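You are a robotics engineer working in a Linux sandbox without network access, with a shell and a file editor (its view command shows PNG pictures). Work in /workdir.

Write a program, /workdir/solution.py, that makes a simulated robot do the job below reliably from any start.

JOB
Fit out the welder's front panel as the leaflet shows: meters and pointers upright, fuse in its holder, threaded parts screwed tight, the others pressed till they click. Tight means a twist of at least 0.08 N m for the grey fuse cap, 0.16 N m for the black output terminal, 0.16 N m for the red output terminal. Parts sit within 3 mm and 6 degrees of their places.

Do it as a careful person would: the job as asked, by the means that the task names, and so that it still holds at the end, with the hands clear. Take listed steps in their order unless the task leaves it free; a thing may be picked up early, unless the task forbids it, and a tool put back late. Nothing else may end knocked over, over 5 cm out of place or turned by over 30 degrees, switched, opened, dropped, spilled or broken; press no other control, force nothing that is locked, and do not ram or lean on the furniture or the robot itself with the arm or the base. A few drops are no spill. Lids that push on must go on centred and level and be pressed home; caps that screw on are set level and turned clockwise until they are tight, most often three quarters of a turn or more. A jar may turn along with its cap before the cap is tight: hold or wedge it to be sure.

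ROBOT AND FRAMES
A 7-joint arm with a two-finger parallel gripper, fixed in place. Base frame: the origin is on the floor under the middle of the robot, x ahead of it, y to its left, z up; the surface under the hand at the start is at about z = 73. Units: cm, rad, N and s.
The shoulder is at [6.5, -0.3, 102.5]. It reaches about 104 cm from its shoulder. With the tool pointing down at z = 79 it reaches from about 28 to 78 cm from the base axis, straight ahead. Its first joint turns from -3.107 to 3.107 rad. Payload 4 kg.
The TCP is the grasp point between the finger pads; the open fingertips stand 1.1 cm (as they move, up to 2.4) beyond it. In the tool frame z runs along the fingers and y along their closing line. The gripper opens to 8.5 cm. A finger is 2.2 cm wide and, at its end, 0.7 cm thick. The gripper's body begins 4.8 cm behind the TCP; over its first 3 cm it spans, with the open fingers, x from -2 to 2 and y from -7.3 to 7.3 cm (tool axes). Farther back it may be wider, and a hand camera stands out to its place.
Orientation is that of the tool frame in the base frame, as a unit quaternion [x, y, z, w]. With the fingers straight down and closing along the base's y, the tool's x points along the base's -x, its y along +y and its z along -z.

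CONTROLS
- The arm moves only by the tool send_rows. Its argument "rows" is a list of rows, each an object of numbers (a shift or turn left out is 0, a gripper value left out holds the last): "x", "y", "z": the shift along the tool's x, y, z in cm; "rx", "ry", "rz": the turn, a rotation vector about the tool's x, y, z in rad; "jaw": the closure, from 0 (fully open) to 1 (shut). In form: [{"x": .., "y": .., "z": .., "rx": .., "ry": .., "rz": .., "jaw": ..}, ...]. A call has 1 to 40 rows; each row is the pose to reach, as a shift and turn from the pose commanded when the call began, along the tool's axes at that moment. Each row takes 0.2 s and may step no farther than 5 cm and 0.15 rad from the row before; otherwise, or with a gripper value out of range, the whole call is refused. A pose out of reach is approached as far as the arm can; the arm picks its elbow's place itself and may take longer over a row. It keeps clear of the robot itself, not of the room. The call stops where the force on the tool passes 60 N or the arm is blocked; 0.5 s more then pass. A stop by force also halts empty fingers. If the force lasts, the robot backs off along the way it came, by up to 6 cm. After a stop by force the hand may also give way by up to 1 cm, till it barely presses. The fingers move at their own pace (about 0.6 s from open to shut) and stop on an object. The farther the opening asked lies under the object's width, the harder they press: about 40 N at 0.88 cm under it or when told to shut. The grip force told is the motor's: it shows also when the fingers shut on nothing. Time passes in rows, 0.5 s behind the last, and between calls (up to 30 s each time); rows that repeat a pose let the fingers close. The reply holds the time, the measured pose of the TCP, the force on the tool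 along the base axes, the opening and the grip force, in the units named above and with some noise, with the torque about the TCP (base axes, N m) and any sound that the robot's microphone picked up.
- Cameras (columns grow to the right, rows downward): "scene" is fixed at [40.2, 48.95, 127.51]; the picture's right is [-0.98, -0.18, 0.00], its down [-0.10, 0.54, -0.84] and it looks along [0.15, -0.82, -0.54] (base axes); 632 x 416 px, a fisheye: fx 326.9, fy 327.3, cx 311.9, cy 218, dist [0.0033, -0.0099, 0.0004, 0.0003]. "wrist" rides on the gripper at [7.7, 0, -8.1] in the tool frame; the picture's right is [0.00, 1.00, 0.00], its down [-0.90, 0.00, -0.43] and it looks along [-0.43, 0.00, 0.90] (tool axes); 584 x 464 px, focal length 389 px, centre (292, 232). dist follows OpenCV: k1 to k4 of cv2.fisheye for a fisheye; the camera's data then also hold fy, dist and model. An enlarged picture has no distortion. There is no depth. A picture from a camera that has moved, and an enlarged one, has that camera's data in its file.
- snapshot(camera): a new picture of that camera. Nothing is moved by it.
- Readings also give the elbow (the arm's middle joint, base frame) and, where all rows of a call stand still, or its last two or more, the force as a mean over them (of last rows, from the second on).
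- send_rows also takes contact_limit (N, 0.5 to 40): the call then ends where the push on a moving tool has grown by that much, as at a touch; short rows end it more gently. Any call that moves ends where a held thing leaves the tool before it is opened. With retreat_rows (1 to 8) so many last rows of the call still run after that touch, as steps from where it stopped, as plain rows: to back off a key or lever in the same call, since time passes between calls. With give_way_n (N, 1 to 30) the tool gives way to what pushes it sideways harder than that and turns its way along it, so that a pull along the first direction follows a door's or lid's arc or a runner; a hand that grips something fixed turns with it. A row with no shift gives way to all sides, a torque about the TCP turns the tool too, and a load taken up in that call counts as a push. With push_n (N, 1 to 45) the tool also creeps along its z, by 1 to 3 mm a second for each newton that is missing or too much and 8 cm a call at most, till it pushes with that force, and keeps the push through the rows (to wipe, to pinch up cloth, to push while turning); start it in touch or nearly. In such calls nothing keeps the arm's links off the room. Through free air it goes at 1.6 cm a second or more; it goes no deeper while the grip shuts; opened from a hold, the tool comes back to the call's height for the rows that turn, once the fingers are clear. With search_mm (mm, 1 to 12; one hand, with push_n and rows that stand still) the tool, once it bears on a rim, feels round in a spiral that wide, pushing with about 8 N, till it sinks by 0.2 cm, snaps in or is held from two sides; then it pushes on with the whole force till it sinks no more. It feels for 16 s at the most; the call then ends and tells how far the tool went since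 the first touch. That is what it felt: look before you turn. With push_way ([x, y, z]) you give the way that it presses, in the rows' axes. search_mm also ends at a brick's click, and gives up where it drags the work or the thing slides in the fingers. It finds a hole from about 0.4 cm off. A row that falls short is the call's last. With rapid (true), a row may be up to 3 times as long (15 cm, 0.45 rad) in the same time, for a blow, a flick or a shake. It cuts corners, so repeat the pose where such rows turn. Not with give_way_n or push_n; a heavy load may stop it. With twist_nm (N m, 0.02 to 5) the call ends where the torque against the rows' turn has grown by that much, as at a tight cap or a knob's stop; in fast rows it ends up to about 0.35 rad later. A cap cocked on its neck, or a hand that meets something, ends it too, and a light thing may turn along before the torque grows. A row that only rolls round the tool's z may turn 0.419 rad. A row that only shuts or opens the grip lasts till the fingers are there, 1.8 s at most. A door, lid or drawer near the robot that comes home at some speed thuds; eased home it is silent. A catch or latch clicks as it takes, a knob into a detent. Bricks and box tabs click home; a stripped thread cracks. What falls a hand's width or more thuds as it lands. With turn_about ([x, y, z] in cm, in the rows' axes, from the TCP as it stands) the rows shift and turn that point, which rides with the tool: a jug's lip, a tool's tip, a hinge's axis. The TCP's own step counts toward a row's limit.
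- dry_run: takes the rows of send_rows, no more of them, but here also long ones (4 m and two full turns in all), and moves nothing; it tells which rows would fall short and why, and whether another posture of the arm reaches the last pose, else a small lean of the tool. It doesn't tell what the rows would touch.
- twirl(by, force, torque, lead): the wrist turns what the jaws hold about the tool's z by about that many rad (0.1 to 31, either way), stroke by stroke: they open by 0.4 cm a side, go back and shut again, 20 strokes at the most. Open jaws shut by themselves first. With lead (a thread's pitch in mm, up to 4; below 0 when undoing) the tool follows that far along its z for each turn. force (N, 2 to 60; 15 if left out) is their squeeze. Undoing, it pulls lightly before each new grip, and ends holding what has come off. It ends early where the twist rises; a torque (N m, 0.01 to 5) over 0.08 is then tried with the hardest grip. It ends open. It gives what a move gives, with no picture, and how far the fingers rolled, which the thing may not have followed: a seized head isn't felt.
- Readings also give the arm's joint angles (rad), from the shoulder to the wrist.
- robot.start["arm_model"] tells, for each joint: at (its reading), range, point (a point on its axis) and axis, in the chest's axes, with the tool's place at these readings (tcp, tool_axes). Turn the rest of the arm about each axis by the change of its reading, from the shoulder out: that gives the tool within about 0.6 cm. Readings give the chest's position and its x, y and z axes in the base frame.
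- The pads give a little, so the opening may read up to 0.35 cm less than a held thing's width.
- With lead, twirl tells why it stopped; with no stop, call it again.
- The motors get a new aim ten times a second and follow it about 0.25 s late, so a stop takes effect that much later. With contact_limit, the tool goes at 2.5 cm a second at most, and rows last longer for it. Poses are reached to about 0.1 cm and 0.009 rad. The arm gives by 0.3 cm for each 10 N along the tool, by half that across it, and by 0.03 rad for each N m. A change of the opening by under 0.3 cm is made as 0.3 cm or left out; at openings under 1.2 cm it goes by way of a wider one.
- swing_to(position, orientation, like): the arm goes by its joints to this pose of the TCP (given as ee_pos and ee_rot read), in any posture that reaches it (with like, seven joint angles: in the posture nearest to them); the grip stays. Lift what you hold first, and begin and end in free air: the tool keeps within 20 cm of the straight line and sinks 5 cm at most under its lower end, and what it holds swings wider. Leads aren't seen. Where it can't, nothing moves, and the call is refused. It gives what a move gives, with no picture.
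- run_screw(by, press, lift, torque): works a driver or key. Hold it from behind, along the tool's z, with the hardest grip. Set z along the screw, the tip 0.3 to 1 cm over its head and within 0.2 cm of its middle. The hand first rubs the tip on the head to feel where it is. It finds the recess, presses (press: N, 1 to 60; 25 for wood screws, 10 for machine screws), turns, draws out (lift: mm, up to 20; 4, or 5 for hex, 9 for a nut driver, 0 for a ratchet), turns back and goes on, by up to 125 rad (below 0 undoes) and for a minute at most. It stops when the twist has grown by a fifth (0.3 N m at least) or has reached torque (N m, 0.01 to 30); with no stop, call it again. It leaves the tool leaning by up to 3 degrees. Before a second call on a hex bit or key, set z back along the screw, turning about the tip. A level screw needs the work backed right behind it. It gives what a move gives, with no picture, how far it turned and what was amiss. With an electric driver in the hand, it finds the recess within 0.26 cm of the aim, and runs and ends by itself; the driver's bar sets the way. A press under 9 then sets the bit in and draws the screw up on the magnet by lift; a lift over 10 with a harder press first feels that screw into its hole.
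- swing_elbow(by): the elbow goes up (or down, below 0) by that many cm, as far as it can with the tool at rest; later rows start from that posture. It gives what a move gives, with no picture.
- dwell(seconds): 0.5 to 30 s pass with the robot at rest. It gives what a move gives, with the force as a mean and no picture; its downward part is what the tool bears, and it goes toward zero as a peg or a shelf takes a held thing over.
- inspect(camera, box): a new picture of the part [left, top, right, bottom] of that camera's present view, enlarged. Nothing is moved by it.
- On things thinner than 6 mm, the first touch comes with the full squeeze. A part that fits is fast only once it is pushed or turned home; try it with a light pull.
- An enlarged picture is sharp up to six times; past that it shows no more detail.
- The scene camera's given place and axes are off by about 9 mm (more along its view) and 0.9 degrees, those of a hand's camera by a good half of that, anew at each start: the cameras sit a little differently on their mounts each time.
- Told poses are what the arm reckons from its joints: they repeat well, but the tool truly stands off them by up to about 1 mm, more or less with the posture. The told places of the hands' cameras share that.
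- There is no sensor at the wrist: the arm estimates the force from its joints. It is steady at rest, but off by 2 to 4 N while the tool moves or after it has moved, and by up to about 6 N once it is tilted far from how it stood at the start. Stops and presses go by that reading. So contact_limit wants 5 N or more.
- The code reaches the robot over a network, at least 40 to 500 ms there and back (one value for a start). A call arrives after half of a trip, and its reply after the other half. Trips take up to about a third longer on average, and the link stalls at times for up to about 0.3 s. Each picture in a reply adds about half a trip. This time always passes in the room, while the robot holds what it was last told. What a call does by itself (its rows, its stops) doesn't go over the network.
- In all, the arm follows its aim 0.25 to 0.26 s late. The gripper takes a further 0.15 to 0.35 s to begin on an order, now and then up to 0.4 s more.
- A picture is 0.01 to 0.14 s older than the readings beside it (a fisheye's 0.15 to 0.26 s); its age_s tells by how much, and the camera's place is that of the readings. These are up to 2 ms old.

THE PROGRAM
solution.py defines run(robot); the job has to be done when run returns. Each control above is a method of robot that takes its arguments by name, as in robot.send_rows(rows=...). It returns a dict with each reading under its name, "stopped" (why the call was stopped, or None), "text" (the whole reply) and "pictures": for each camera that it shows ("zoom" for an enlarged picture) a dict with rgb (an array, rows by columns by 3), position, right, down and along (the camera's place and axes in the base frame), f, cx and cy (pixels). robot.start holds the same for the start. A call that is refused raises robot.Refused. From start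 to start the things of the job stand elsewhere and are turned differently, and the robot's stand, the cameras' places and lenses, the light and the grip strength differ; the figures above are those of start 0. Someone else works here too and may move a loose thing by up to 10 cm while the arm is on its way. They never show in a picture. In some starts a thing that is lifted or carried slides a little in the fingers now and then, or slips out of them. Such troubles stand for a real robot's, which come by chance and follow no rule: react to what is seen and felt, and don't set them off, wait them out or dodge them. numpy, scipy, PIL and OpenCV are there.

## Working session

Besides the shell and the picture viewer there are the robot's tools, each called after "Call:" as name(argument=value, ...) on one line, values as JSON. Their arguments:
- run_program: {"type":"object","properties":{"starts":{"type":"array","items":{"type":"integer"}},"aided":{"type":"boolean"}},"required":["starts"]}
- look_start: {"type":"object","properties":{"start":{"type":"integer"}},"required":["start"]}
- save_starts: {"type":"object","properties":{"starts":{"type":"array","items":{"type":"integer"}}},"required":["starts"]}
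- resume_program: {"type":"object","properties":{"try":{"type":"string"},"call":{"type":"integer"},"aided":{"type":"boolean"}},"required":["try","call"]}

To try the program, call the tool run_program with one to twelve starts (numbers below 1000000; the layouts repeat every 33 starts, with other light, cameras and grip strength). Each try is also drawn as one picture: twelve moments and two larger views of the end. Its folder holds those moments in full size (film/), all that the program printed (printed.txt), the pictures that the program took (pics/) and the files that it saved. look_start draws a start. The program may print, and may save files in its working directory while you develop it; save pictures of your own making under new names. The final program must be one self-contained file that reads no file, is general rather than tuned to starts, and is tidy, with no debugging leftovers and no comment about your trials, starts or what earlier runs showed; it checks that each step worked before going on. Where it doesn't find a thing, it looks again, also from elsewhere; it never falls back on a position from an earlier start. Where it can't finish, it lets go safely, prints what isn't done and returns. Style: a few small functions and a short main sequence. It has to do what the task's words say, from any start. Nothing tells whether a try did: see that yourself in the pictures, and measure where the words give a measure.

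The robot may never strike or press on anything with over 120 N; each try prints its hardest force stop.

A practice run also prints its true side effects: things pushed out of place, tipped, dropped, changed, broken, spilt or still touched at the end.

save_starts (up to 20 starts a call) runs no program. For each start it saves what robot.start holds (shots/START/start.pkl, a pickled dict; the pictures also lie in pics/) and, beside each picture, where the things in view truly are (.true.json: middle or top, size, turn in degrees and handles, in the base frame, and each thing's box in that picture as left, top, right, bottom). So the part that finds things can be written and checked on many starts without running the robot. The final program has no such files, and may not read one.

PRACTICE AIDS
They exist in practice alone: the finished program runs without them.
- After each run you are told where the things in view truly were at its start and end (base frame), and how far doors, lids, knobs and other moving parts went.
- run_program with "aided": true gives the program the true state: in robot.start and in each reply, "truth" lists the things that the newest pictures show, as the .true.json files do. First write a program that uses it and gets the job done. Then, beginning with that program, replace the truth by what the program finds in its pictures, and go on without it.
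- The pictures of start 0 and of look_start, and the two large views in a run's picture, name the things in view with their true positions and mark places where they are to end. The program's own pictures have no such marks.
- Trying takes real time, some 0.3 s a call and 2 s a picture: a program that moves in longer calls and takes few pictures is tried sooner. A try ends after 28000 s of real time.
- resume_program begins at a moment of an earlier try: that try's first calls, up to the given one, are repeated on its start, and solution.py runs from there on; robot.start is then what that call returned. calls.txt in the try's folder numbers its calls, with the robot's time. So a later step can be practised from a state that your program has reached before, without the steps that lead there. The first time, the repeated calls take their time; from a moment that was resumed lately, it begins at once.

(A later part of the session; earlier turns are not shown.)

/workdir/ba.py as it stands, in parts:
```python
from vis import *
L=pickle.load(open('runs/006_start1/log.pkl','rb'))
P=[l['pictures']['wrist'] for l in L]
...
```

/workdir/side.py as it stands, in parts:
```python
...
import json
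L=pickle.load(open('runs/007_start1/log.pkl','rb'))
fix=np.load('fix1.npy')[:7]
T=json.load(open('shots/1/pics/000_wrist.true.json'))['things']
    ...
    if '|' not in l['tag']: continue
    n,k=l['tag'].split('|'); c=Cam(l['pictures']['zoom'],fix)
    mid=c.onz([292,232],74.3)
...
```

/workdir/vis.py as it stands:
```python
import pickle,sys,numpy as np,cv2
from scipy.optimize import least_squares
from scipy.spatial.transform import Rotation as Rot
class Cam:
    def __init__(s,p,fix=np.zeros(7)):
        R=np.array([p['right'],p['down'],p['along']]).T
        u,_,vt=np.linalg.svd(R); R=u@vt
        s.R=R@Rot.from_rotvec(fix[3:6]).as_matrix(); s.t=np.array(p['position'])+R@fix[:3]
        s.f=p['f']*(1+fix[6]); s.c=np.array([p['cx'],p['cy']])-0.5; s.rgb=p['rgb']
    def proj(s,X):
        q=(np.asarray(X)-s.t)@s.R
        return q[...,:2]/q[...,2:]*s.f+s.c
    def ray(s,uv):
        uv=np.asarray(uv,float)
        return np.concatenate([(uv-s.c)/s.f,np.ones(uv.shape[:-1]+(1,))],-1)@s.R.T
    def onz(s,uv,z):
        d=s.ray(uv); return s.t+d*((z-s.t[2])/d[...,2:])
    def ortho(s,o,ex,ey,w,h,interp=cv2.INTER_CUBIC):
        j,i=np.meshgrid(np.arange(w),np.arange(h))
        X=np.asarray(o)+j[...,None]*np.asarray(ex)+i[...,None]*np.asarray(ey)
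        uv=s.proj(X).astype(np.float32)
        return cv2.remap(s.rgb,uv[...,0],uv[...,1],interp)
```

View /workdir/view/side.jpg

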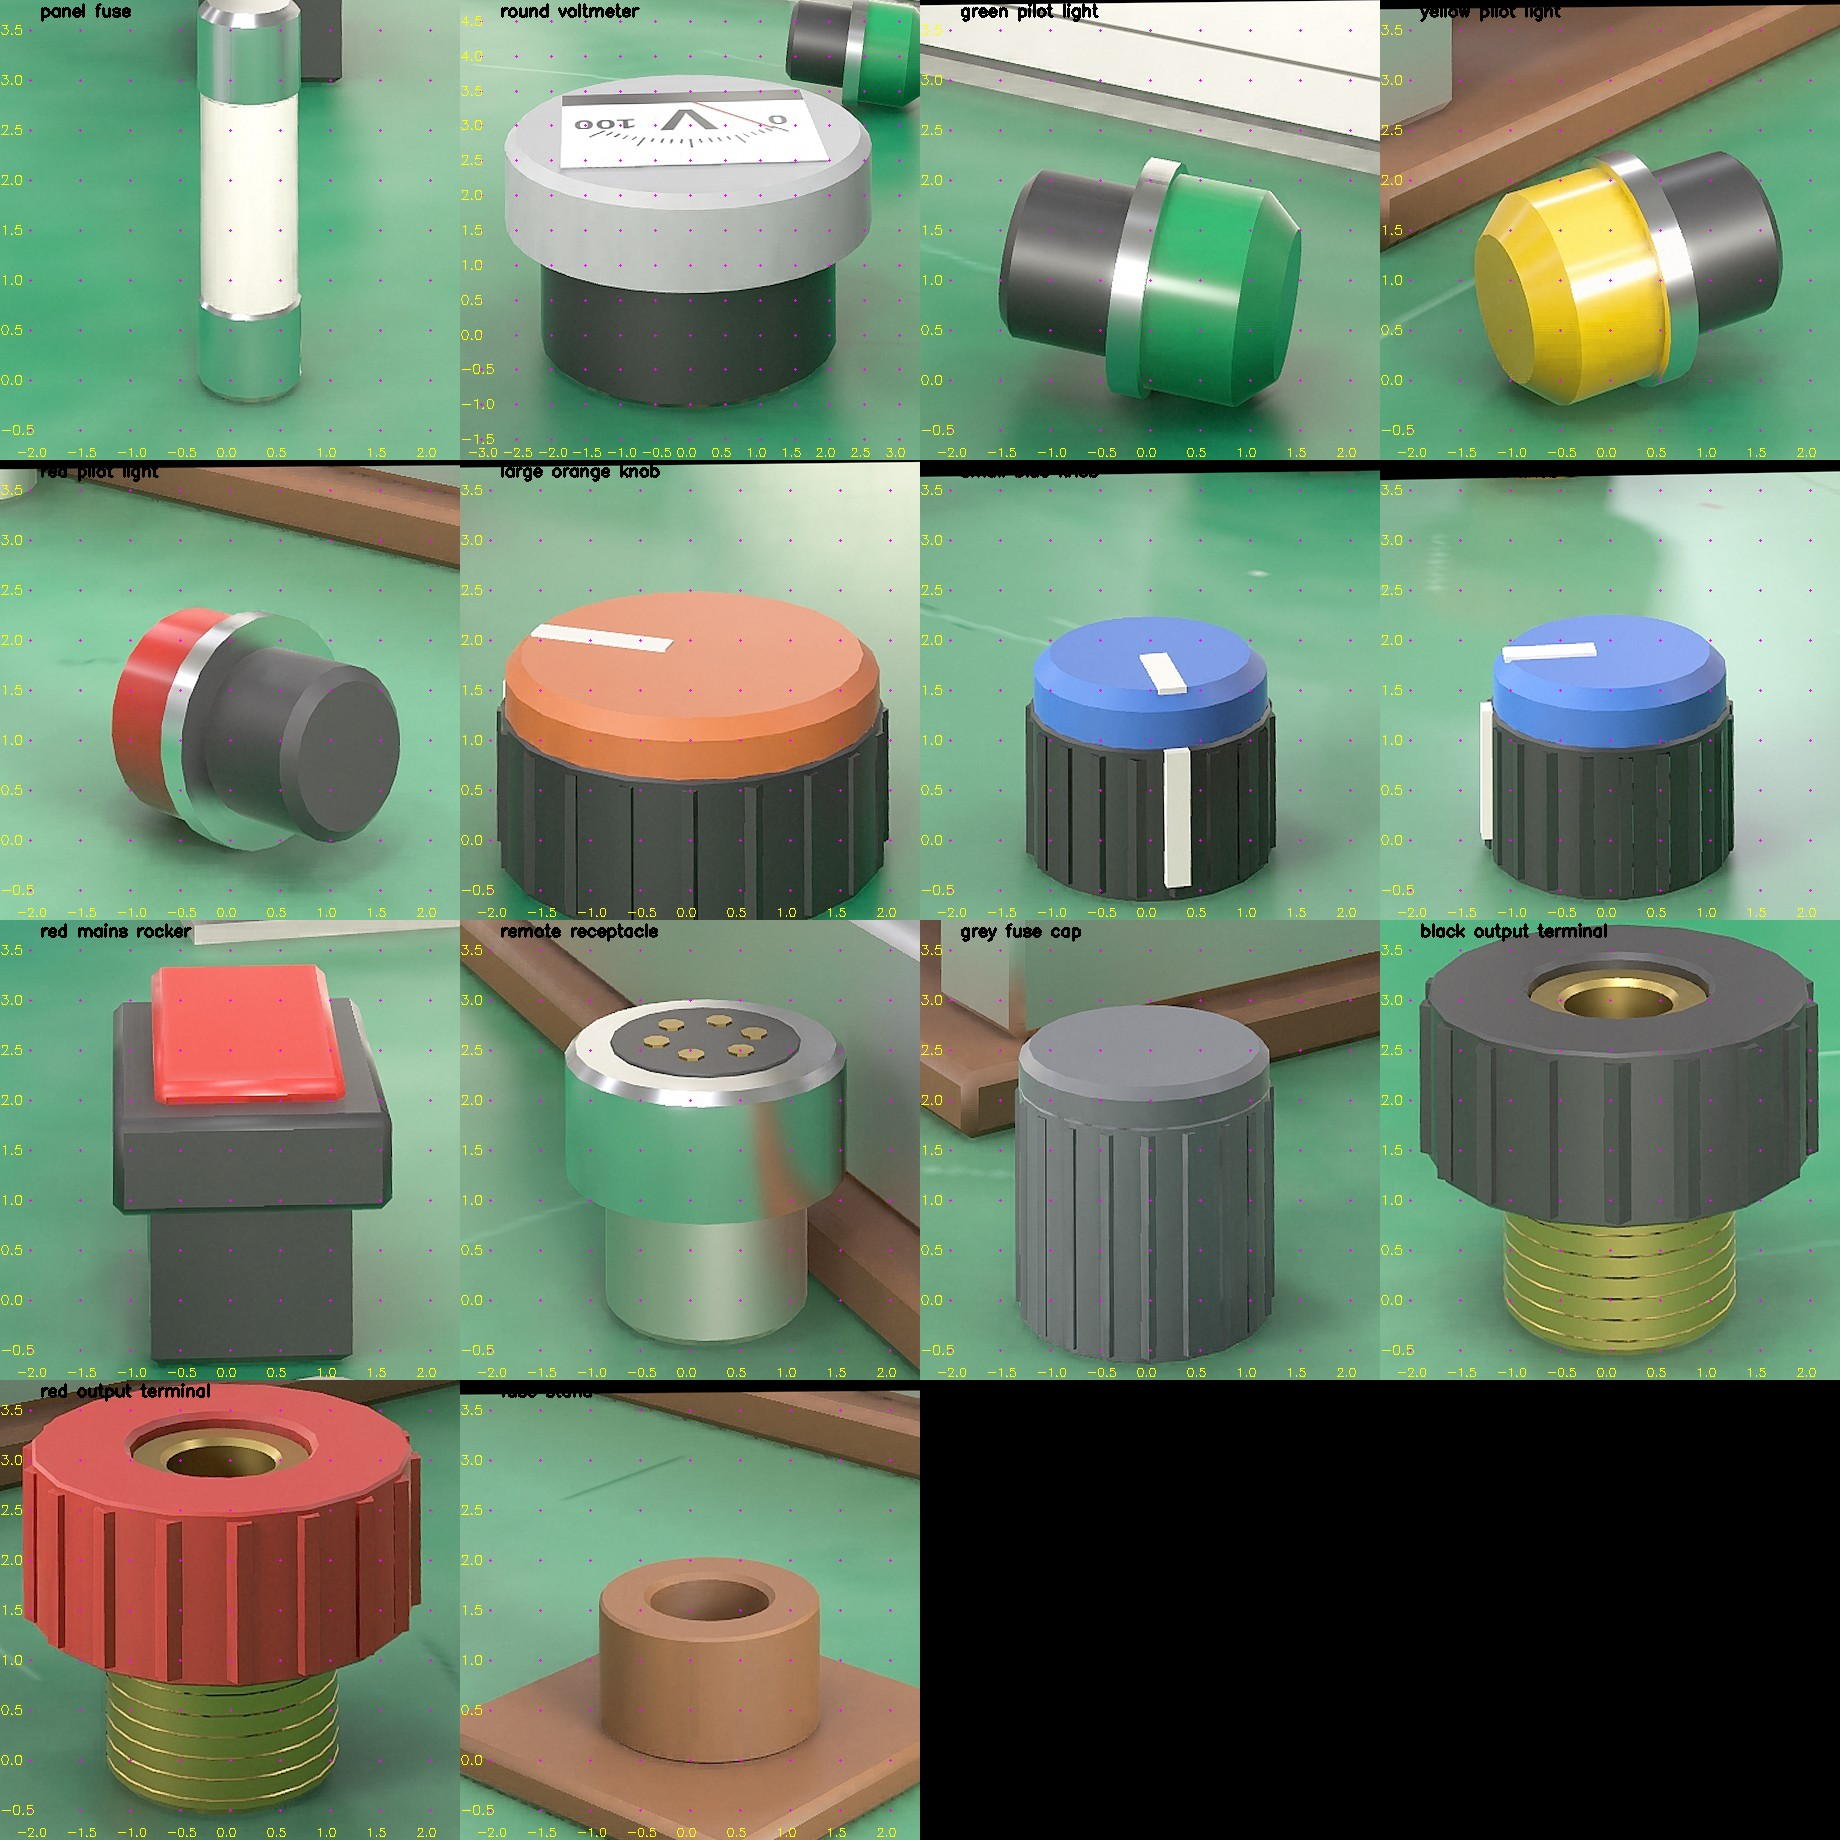

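View /workdir/view/top.jpg

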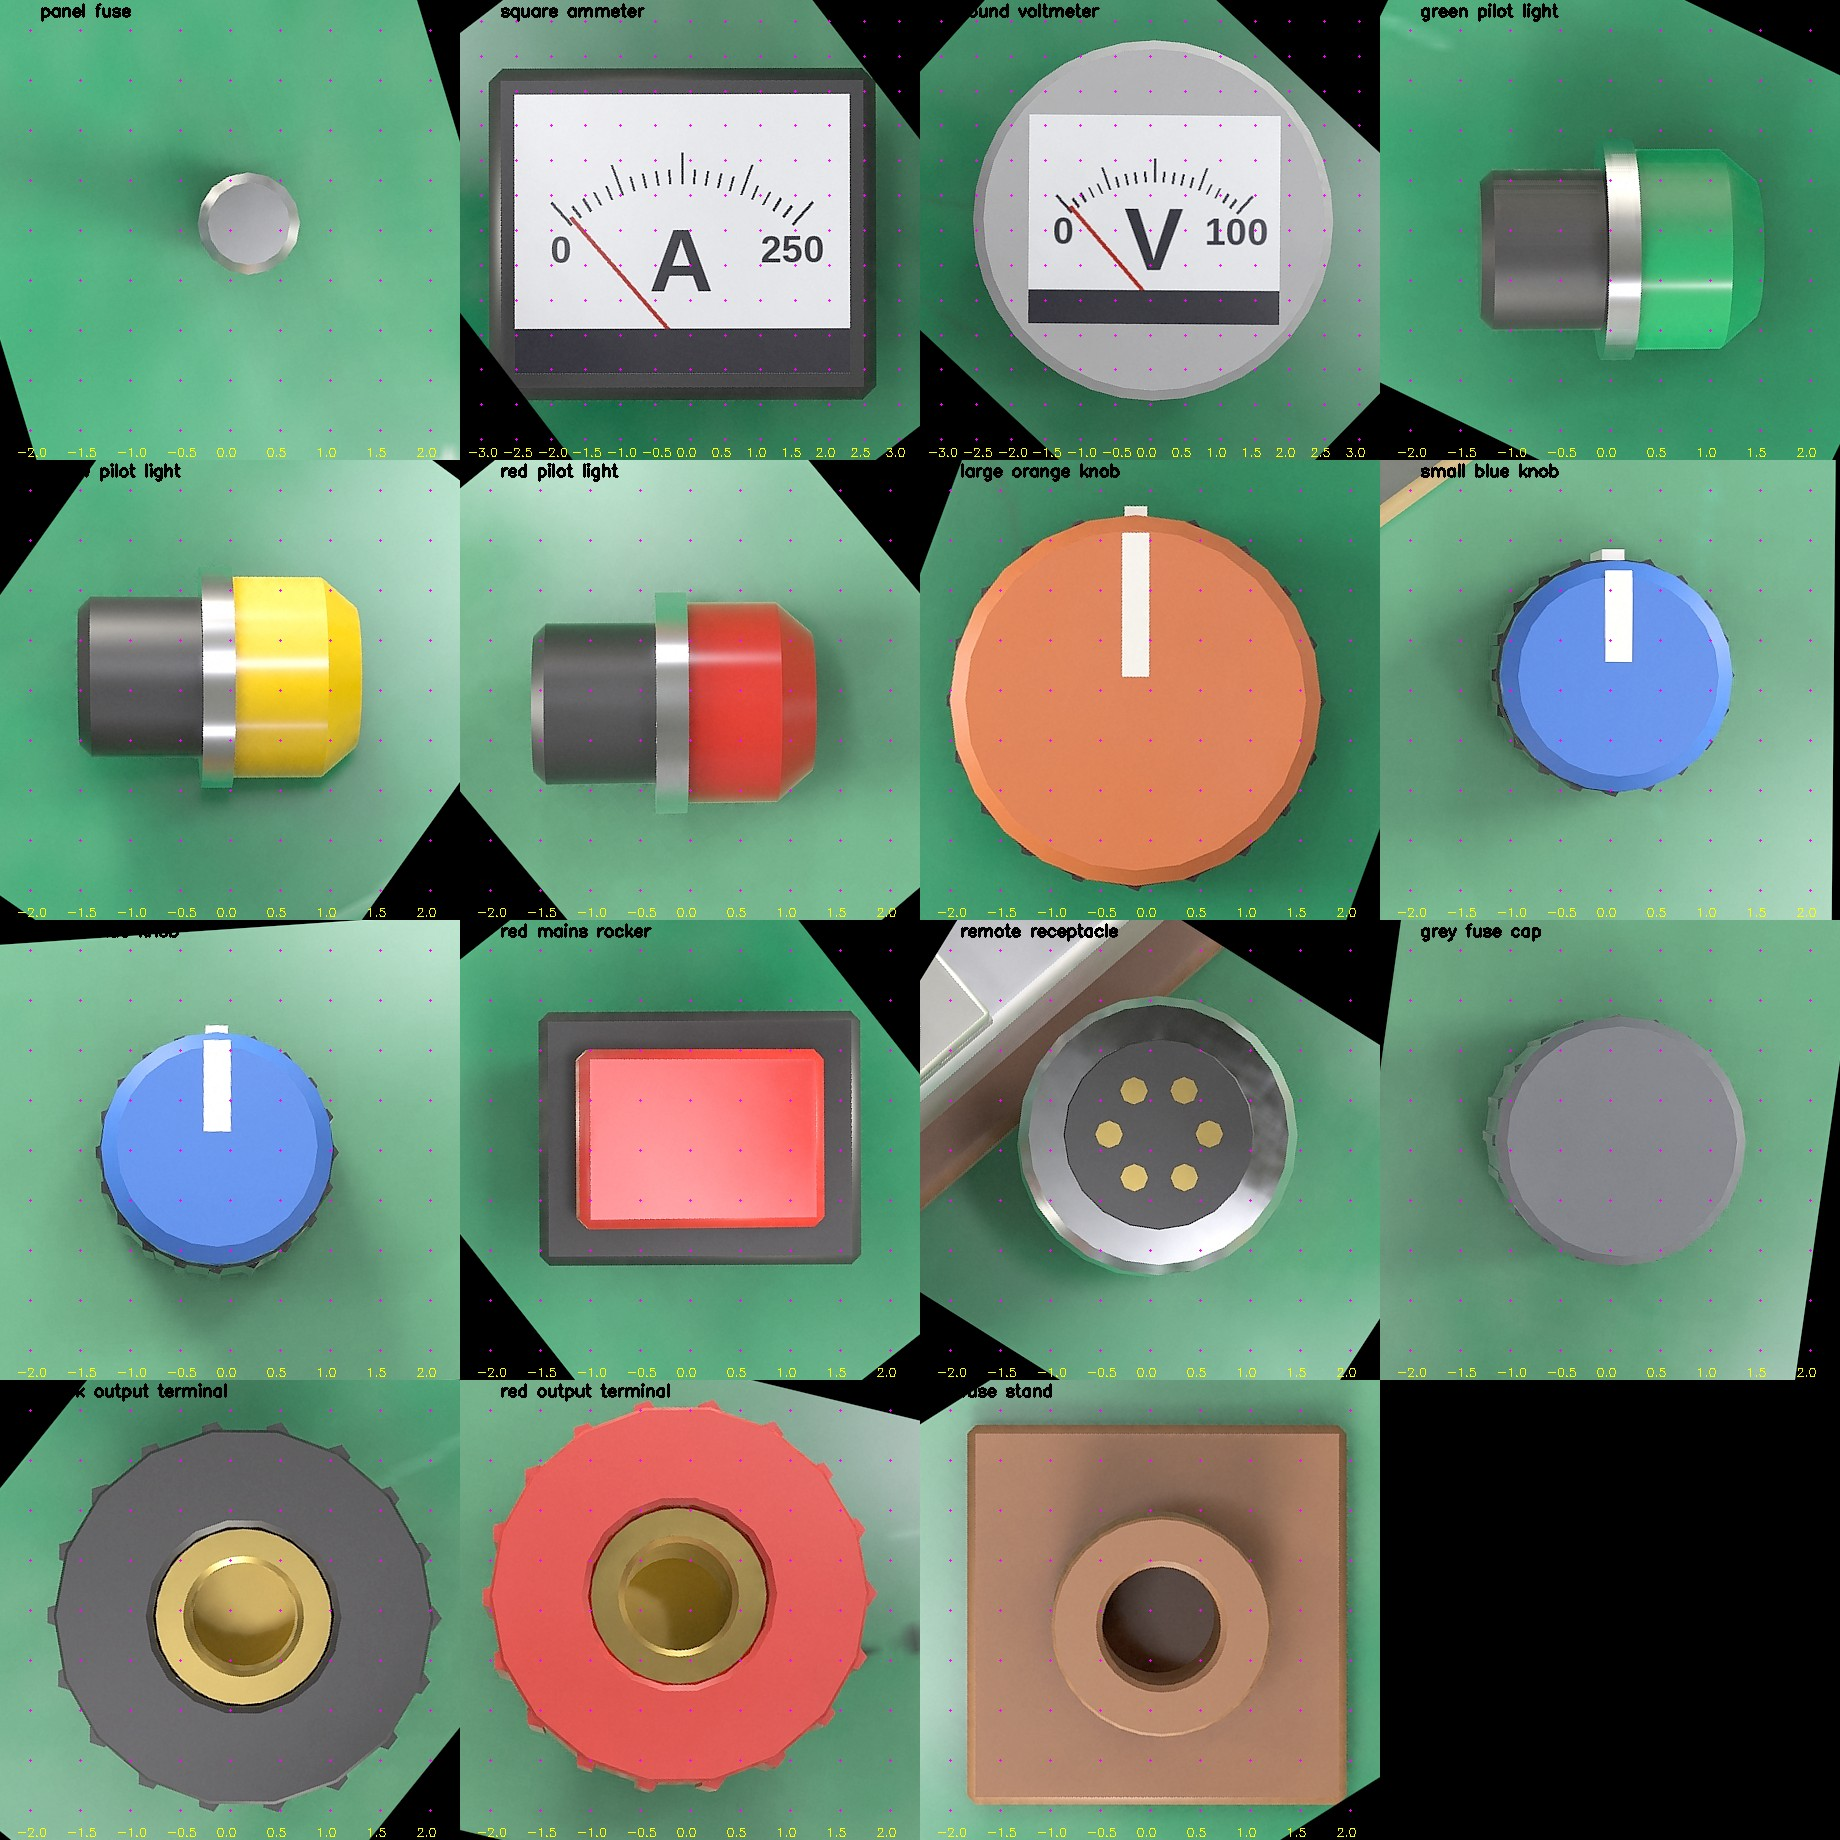

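```bash
cd /workdir
cat > pan.py <<'E'
from vis import *
L=pickle.load(open('runs/007_start1/log.pkl','rb'))
fix=np.load('fix1.npy')[:7]
s=0.02; o=np.array([71,12,77.02]); W,H=1200,1700
acc=np.zeros((H,W,3)); wt=np.zeros((H,W))
j,i=np.meshgrid(np.arange(W),np.arange(H)); X=o+j[...,None]*[0,-s,0]+i[...,None]*[-s,0,0]
L0=pickle.load(open('runs/006_start1/log.pkl','rb'))
out=Cam(L0[0]['pictures']['wrist'],fix).ortho(o,[0,-s,0],[-s,0,0],W,H)
best=np.zeros((H,W))
for l in L:
    if l['tag']!='panel': continue
    c=Cam(l['pictures']['zoom'],fix); uv=c.proj(X)
    w=np.minimum(np.minimum(uv[...,0]-4,580-uv[...,0]),np.minimum(uv[...,1]-4,460-uv[...,1]))
    m=w>best; out[m]=c.ortho(o,[0,-s,0],[-s,0,0],W,H)[m]; best=np.maximum(best,w)
cv2.imwrite('view/panel_ortho.png',out[:,:,::-1])
im=(255*(out[:,:,::-1]/255.)**0.7).astype(np.uint8)
for y in range(-12,13):
    cv2.putText(im,str(y),(int((12-y)/s)-8,14),0,0.45,(0,255,255),1)
    for x in range(37,72): cv2.circle(im,(int((12-y)/s),int((71-x)/s)),1,(255,0,255),-1)
for x in range(37,72): cv2.putText(im,str(x),(0,int((71-x)/s)+4),0,0.45,(0,255,255),1)
side=[l['pictures']['zoom']['rgb'][:,:,::-1] for l in L[-2:]]
side=np.vstack(side+[np.zeros((H-928,584,3),np.uint8)]); side=(255*(side/255.)**0.6).astype(np.uint8)
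cv2.imwrite('view/a.jpg',np.hstack([im,side]),[1,88])
E
python3 pan.py
```

```text
(no output)
```

View /workdir/view/a.jpg

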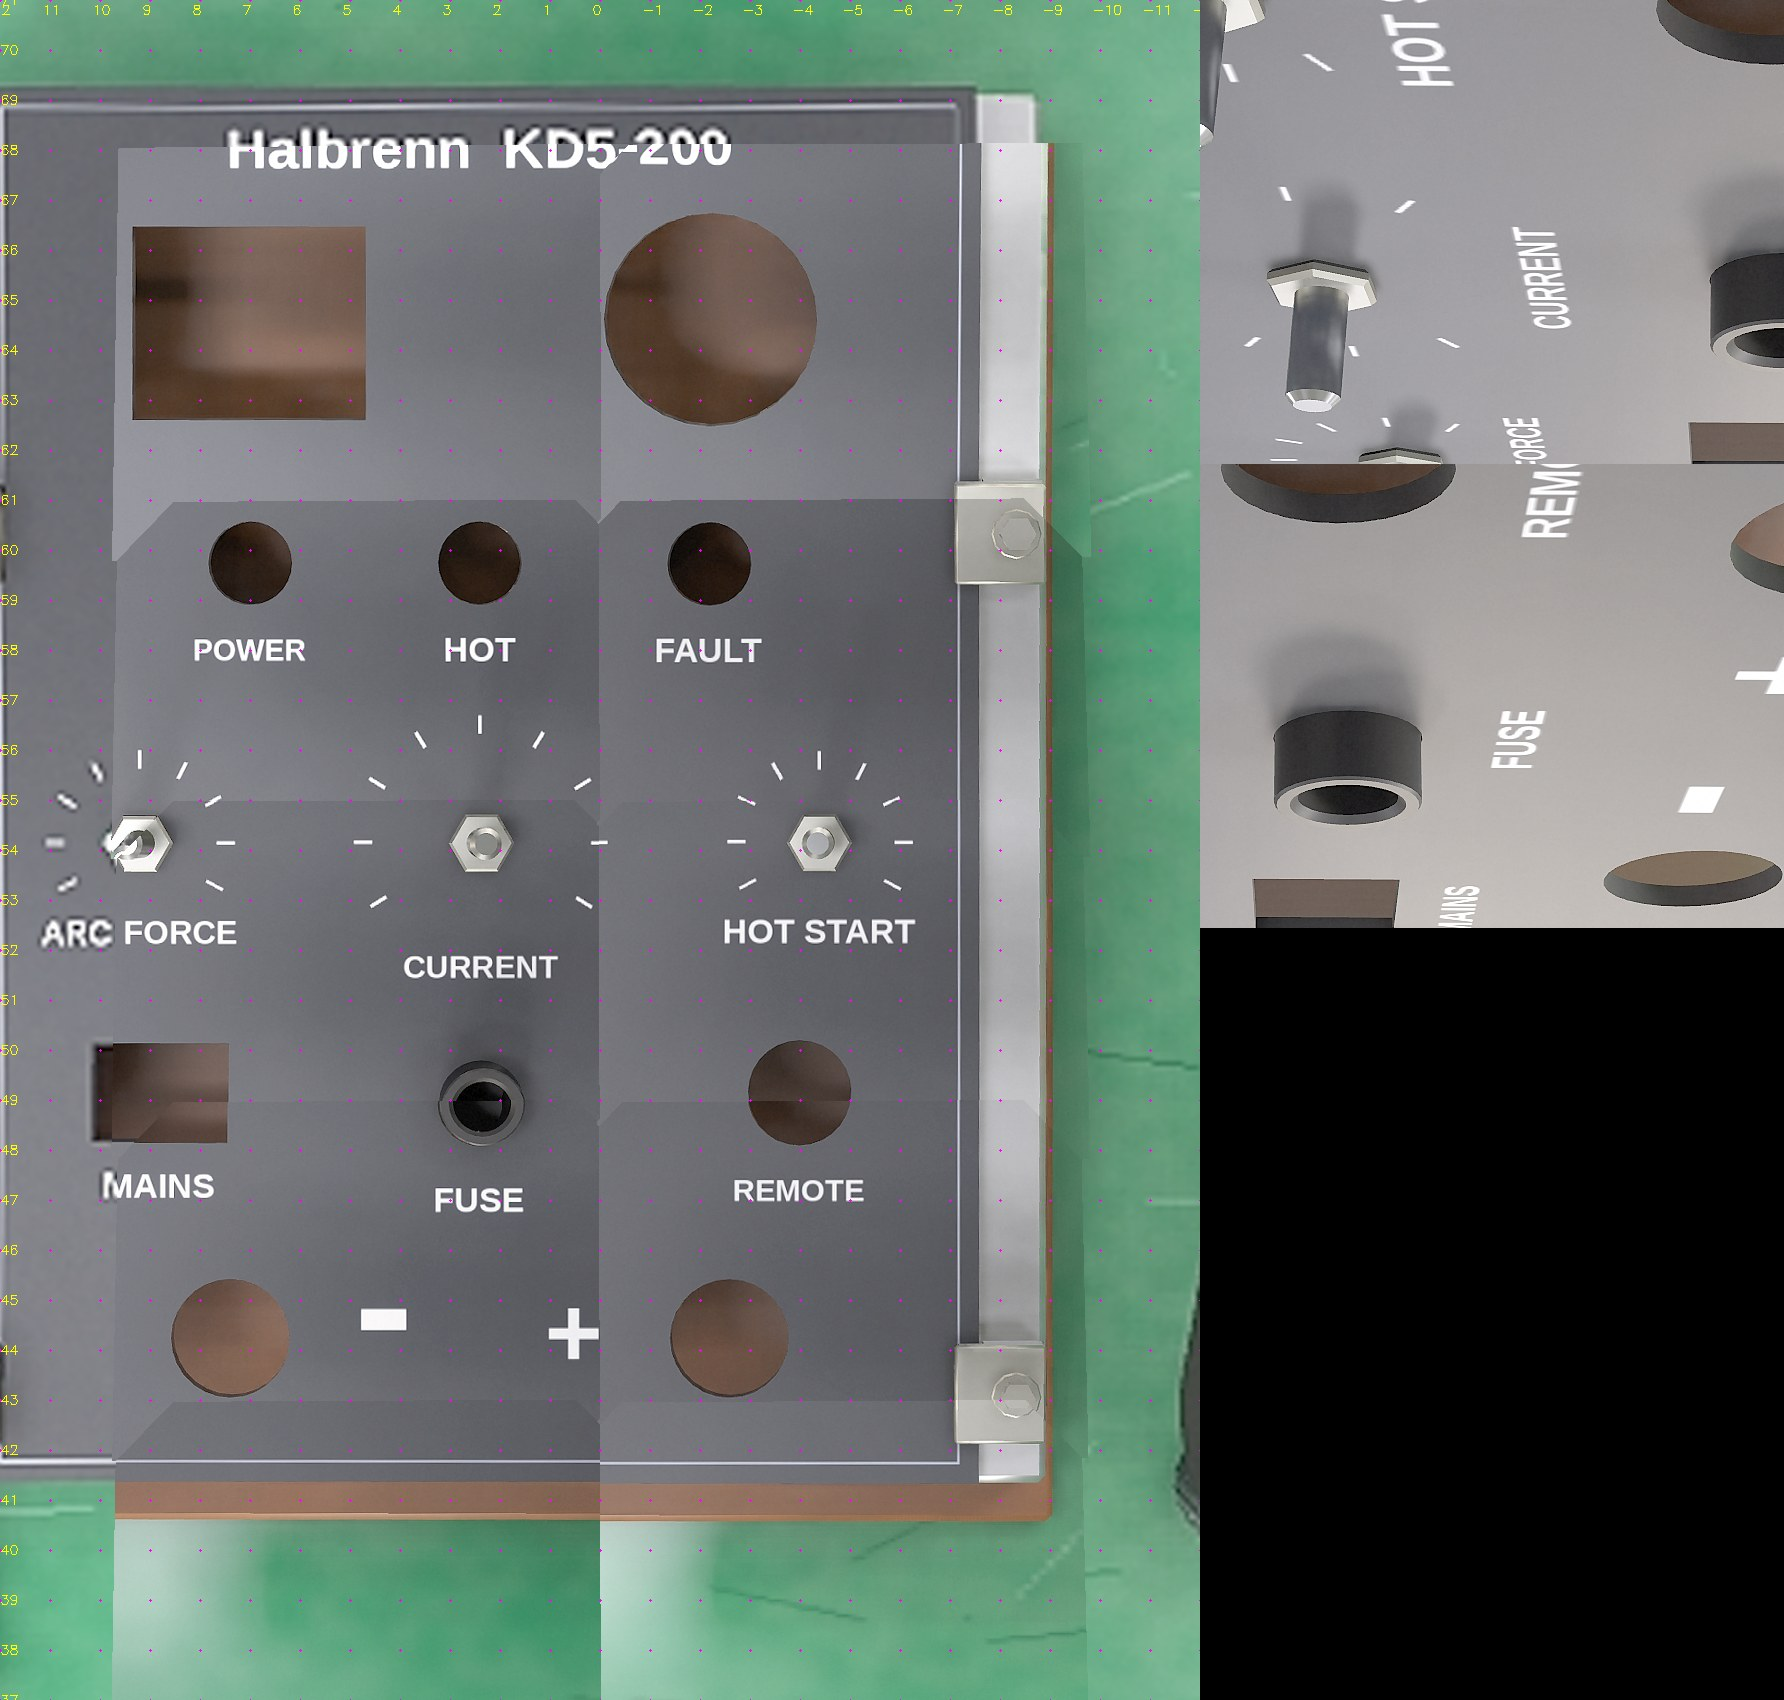

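```bash
cd /workdir
cat > explib.py <<'E'
import numpy as np, pickle, cv2, time
from scipy.spatial.transform import Rotation as Rot
def orient(yaw,tilt=0):
    return (Rot.from_euler('z',yaw,degrees=True)*Rot.from_euler('y',-tilt,degrees=True)*Rot.from_quat([1,0,0,0])).as_matrix()
CAM=np.array([7.7,0,-8.1]); ALONG=np.array([-0.43,0,0.903])
LOG=[]
def tip(gap): return 1.1-4.3+np.sqrt(5.71**2-(gap/2-0.49)**2)-0.05
def jaw(gap): return float(np.clip(1-gap/8.5,0,1))
class Arm:
    def __init__(s,robot): s.robot=robot; s.take(robot.start)
    def take(s,r,say=None):
        s.r=r; s.p=np.array(r['ee_pos']); s.R=Rot.from_quat(r['ee_rot']).as_matrix()
        s.yaw=np.degrees(np.arctan2(-s.R[0,1]*-1,-s.R[1,1])); s.tilt=np.degrees(np.arctan2(s.R[2,0],-s.R[2,2]))
        az=np.degrees(np.arctan2(s.p[1],s.p[0]-6)); s.yaw=az+(s.yaw-az+180)%360-180
        if say:
            extra=[l for l in r['text'].split('\n') if l.split(':')[0] not in ('time_s','ee_pos','ee_rot','wrist_force','moment','finger_gap','gripper_force','joint angles','elbow','chest position','chest axes',"joints allow a turn about the tool's z of")]
            print(f"{say}: t{r['time_s']} p{r['ee_pos']} yaw{s.yaw:.1f} tilt{s.tilt:.1f} F{r['wrist_force']} M{r['moment']} gap{r['finger_gap']} g{r['gripper_force']}",extra)
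        return r
    def row(s,p,R):
        d=s.R.T@(p-s.p); w=Rot.from_matrix(s.R.T@R).as_rotvec()
        return dict(zip(('x','y','z','rx','ry','rz'),map(float,np.r_[d,w])))
    def go(s,p,yaw=None,tilt=0,gap=None,step=4,say=None,fine=False,**kw):
        p=np.array(p,float); yaw=s.yaw if yaw is None else yaw
        az=np.degrees(np.arctan2(p[1],p[0]-6)); yaw=az+(yaw-az+180)%360-180
        n=int(np.ceil(max(np.linalg.norm(p-s.p)/step,(abs(yaw-s.yaw)+abs(tilt-s.tilt))/7.5,1)))
        a=np.r_[s.p,s.yaw,s.tilt]; b=np.r_[p,yaw,tilt]
        way=[a+(b-a)*k/n for k in range(1,n+1)]
        for i in range(0,n,39):
            rows=[s.row(w[:3],orient(*w[3:])) for w in way[i:i+39]]
            if gap is not None: rows[0]['jaw']=jaw(gap)
            s.take(s.robot.send_rows(rows=rows,**kw),say)
        if fine:
            for k in range(2):
                if np.linalg.norm(p-s.p)>0.03: s.take(s.robot.send_rows(rows=[s.row(p,orient(yaw,tilt))]*2),say)
        return s.r
    def grip(s,gap,say=None): return s.take(s.robot.send_rows(rows=[{'jaw':jaw(gap)}]),say)
    def swing(s,p,yaw,tilt=0):
        R=orient(yaw,tilt); az=np.arctan2(p[1],p[0]-6); q7=(np.radians(yaw)-az+np.pi)%(2*np.pi)-np.pi
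        return s.take(s.robot.swing_to(position=[float(x) for x in p],orientation=[float(x) for x in Rot.from_matrix(R).as_quat()],like=[float(az),0.6,0,1.4,0,1.1,float(np.clip(q7,-3,3))]))
    def snap(s,tag,box=None):
        r=s.robot.snapshot(camera='wrist') if box is None else s.robot.inspect(camera='wrist',box=box)
        r=dict(r); r['tag']=tag; r['arm']={k:v for k,v in s.r.items() if k!='pictures'}; LOG.append(r); return r
def dump():
    pickle.dump(LOG,open('log.pkl','wb'))
def truth(r,name):
    return [(t['centre'],t['yaw'],t['tilt']) for t in r.get('truth',[]) if name in t['name']]
E
cat explib.py > solution.py; cat >> solution.py <<'E'
OFF=np.array([-0.16,-0.06])
def hole(u,v): return np.array([55.35+v,2.40-u])
def run(robot):
    t0=time.time()
    a=Arm(robot); T={t['name']:t for t in robot.start['truth']}
    a.swing([46,0,100],0)
    for gap in (8.5,5,2.5,0):
        a.go([35,-5,79],0,gap=gap,say='pre'); a.go([35,-5,73.5],0,contact_limit=6,step=0.2,say=f'touch {gap}')
        a.take(robot.dwell(seconds=0.5),'dwell'); a.go([35,-5,79],0)
    a.go([35,-5,88],0,gap=3)
    def pick(name,width,tiph,yaw):
        c=np.array(T[name]['centre'][:2])+OFF; z=73+tiph+tip(width)
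        a.go([*a.p[:2],88]); a.go([*c,88],yaw,gap=width+2); a.go([*c,z+2.5],yaw,say='above',fine=True); a.go([*c,z],yaw,fine=True,say='at')
        a.grip(0,'grip'); a.go([*c,88],yaw,say='lift'); r=a.snap(name+' held',[192,290,392,450]); print(truth(r,name),'aim',c)
    def push(name,h,z,yaw,n,mm):
        a.go([*h,88],yaw); a.go([*h,z+0.4],yaw,fine=True,say='over'); a.snap(name+' over')
        a.take(robot.send_rows(rows=[{}]*2,push_n=n,search_mm=mm),'push'); print(truth(a.snap(name+' in'),name))
    def leave(name,w):
        a.grip(w+1,'open'); a.go([*a.p[:2],88]); print(truth(a.snap(name+' left'),name),a.r['joint angles'])
    pick('panel fuse',1.0,2.7,0); push('panel fuse',hole(0,-6.2),77.9+2.7+tip(1),0,8,3); leave('panel fuse',1)
    pick('grey fuse cap',2.5,1.0,0); push('grey fuse cap',hole(0,-6.2),79.6+1.0+tip(2.5),0,8,3)
    a.take(robot.twirl(by=12,force=20,torque=0.12,lead=2),'twirl'); leave('grey fuse cap',2.5)
    pick('red output terminal',3.8,1.8,0); push('red output terminal',hole(5,-11.1),77+1.8+tip(3.8),0,8,3)
    a.take(robot.twirl(by=12,force=20,torque=0.24,lead=2),'twirl'); leave('red output terminal',3.8)
    pick('round voltmeter',5.2,1.85,111-90); push('round voltmeter',hole(4.6,9.2),77+1.85+tip(5.2),-180,25,3); leave('round voltmeter',5.2)
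    dump(); print('real',time.time()-t0)
E
sed -i "s/1.85,111-90); push('round voltmeter',hole(4.6,9.2),77+1.85+tip(5.2),-180/1.85,111); push('round voltmeter',hole(4.6,9.2),77+1.85+tip(5.2),-90/" solution.py
```

```text
(no output)
```

Call:
run_program(starts=[1], aided=true)

```text
start 1: the program ran to its end; ended at 269 s after 102 calls; force stops 0; side effects: none; picture: runs/008_start1/film.png
truly, at the start (base frame, cm): panel fuse middle [64.6, 23.1, 74.9], turned -175.0 degrees; square ammeter middle [61.6, 32.6, 74.5], turned -7.0 degrees; round voltmeter middle [57.9, -21.3, 74.5], turned 111.0 degrees; green pilot light middle [68.7, -21.6, 74.1], turned -83.0 degrees; yellow pilot light middle [36.6, 15.2, 74.1], turned 62.0 degrees; red pilot light middle [48.8, 22.3, 74.1], turned -12.0 degrees; large orange knob middle [60.1, -28.4, 74.0], turned -7.0 degrees; small blue knob middle [45.1, -29.1, 74.0], turned 144.0 degrees; small blue knob middle [37.1, -26.3, 74.0], turned 46.0 degrees; red mains rocker middle [73.3, 19.6, 74.5], turned 158.0 degrees; remote receptacle middle [58.9, 15.6, 74.3], turned 139.0 degrees; grey fuse cap middle [40.0, -14.0, 74.3], turned 166.0 degrees; black output terminal middle [70.2, 37.0, 74.6], turned -111.0 degrees; red output terminal middle [46.9, -17.2, 74.6], turned 81.0 degrees; fuse stand middle [42.0, 22.5, 73.8], turned -90.0 degrees
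truly, at the end (base frame, cm): square ammeter middle [61.6, 32.6, 74.5], turned -7.0 degrees; round voltmeter middle [64.7, -2.1, 76.7], turned -91.0 degrees; green pilot light middle [68.7, -21.6, 74.1], turned -83.0 degrees; yellow pilot light middle [36.6, 15.2, 74.1], turned 62.0 degrees; red pilot light middle [48.8, 22.3, 74.1], turned -12.0 degrees; large orange knob middle [60.1, -28.4, 74.0], turned -7.0 degrees; small blue knob middle [45.1, -29.1, 74.0], turned 144.0 degrees; small blue knob middle [37.1, -26.3, 74.0], turned 46.0 degrees; red mains rocker middle [73.3, 19.6, 74.5], turned 158.0 degrees; remote receptacle middle [58.9, 15.6, 74.3], turned 139.0 degrees; grey fuse cap middle [49.1, 2.5, 78.3], turned -161.0 degrees; black output terminal middle [70.2, 37.0, 74.6], turned -111.0 degrees; red output terminal middle [44.4, -2.5, 77.2], turned 112.0 degrees; panel leaflet middle [88.1, -6.9, 86.3], turned -103.0 degrees; fuse stand middle [42.0, 22.5, 73.8], turned -90.0 degrees
F[-0.2, -1.8, -2.0] M[0.3, -0.22, 0.19] gap3.77 g38.2 []
push: t183.6 p[44.3, -2.53, 80.07] yaw-0.1 tilt-0.2 F[-0.9, -3.5, 10.1] M[-0.19, -0.34, 0.32] gap3.74 g37.1 ['mean force: [-1.03, 0.97, 6.04]', 'the tool went since the first touch: [0.0, 0.02, -0.05]']
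[([44.4, -2.5, 77.6], 80.0, 0)]
twirl: t234.4 p[44.39, -2.55, 79.78] yaw-147.4 tilt0.5 F[0.9, -0.6, -0.9] M[0.07, -0.05, 0.06] gap5.55 g0.1 ['mean force: [0.8, -0.7, -1.71]', 'fingers rolled: 12.008', 'strokes: 5']
open: t235.3 p[44.39, -2.55, 79.78] yaw-147.4 tilt0.5 F[0.9, -0.6, -0.9] M[0.09, -0.05, 0.07] gap4.85 g0.1 ['mean force: [0.95, -0.57, -0.88]']
[([44.4, -2.5, 77.2], 112.0, 0)] [0.574, 0.511, 0.897, 1.983, -0.51, 0.89, -1.976]
above: t246.2 p[57.76, -21.35, 79.34] yaw111.1 tilt-0.2 F[0.9, 0.8, 0.0] M[-0.35, -0.2, 0.22] gap7.25 g0.2 []
above: t247.2 p[57.73, -21.36, 79.39] yaw111.1 tilt0.3 F[0.1, -0.9, -2.4] M[0.02, 0.06, 0.21] gap7.25 g0.1 []
at: t248.0 p[57.76, -21.36, 77.01] yaw111.2 tilt0.2 F[0.5, 0.9, -1.5] M[-0.29, 0.02, 0.01] gap7.25 g0.0 []
at: t249.0 p[57.72, -21.32, 76.87] yaw110.6 tilt-0.2 F[0.4, 0.6, -1.7] M[-0.14, 0.04, 0.24] gap7.25 g0.2 []
at: t250.0 p[57.72, -21.35, 76.89] yaw111.1 tilt0.0 F[0.2, -0.3, -0.7] M[-0.06, 0.03, 0.19] gap7.25 g0.1 []
grip: t252.1 p[57.71, -21.35, 76.91] yaw111.1 tilt-0.1 F[-0.1, -0.4, -0.7] M[-0.07, 0.09, 0.17] gap5.22 g37.6 ['mean force: [-0.01, -0.34, -0.65]']
lift: t253.4 p[57.77, -21.34, 88.08] yaw111.1 tilt0.2 F[0.2, -0.6, -1.4] M[0.01, 0.14, 0.17] gap5.22 g37.7 []
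[([57.8, -21.3, 85.7], 111.0, 0)] aim [ 57.74 -21.36]
over: t260.5 p[64.6, -2.12, 81.28] yaw-90.1 tilt-0.3 F[0.0, -2.3, 0.3] M[0.21, -0.16, 0.03] gap5.22 g37.5 []
over: t261.5 p[64.55, -2.2, 81.37] yaw-90.2 tilt0.2 F[0.6, -2.1, -0.6] M[0.13, -0.04, 0.03] gap5.22 g37.6 []
over: t262.5 p[64.54, -2.21, 81.21] yaw-90.2 tilt0.2 F[1.7, -1.8, -0.2] M[0.11, 0.01, 0.13] gap5.22 g37.6 []
push: t266.3 p[64.69, -2.07, 79.09] yaw-90.2 tilt-0.5 F[0.1, 1.1, 0.9] M[-0.14, -0.25, 0.23] gap5.22 g37.7 ['mean force: [-1.03, -0.1, 6.9]', 'the tool went since the first touch: [0.12, 0.08, -1.78]', 'heard: snap', 'stopped in row 2: it sank and bears again, or is held from two sides; the commanded pose is now the measured one']
[([64.7, -2.1, 76.7], -91.0, 0)]
open: t267.7 p[64.68, -2.08, 79.08] yaw-90.2 tilt-0.5 F[-0.6, 0.2, 0.4] M[-0.07, -0.16, 0.2] gap6.29 g0.1 ['mean force: [-0.44, 0.43, 0.54]']
[([64.7, -2.1, 76.7], -91.0, 0)] [0.225, 0.829, 0.534, 1.22, -0.417, 1.196, -1.258]
real 115.52919292449951
```

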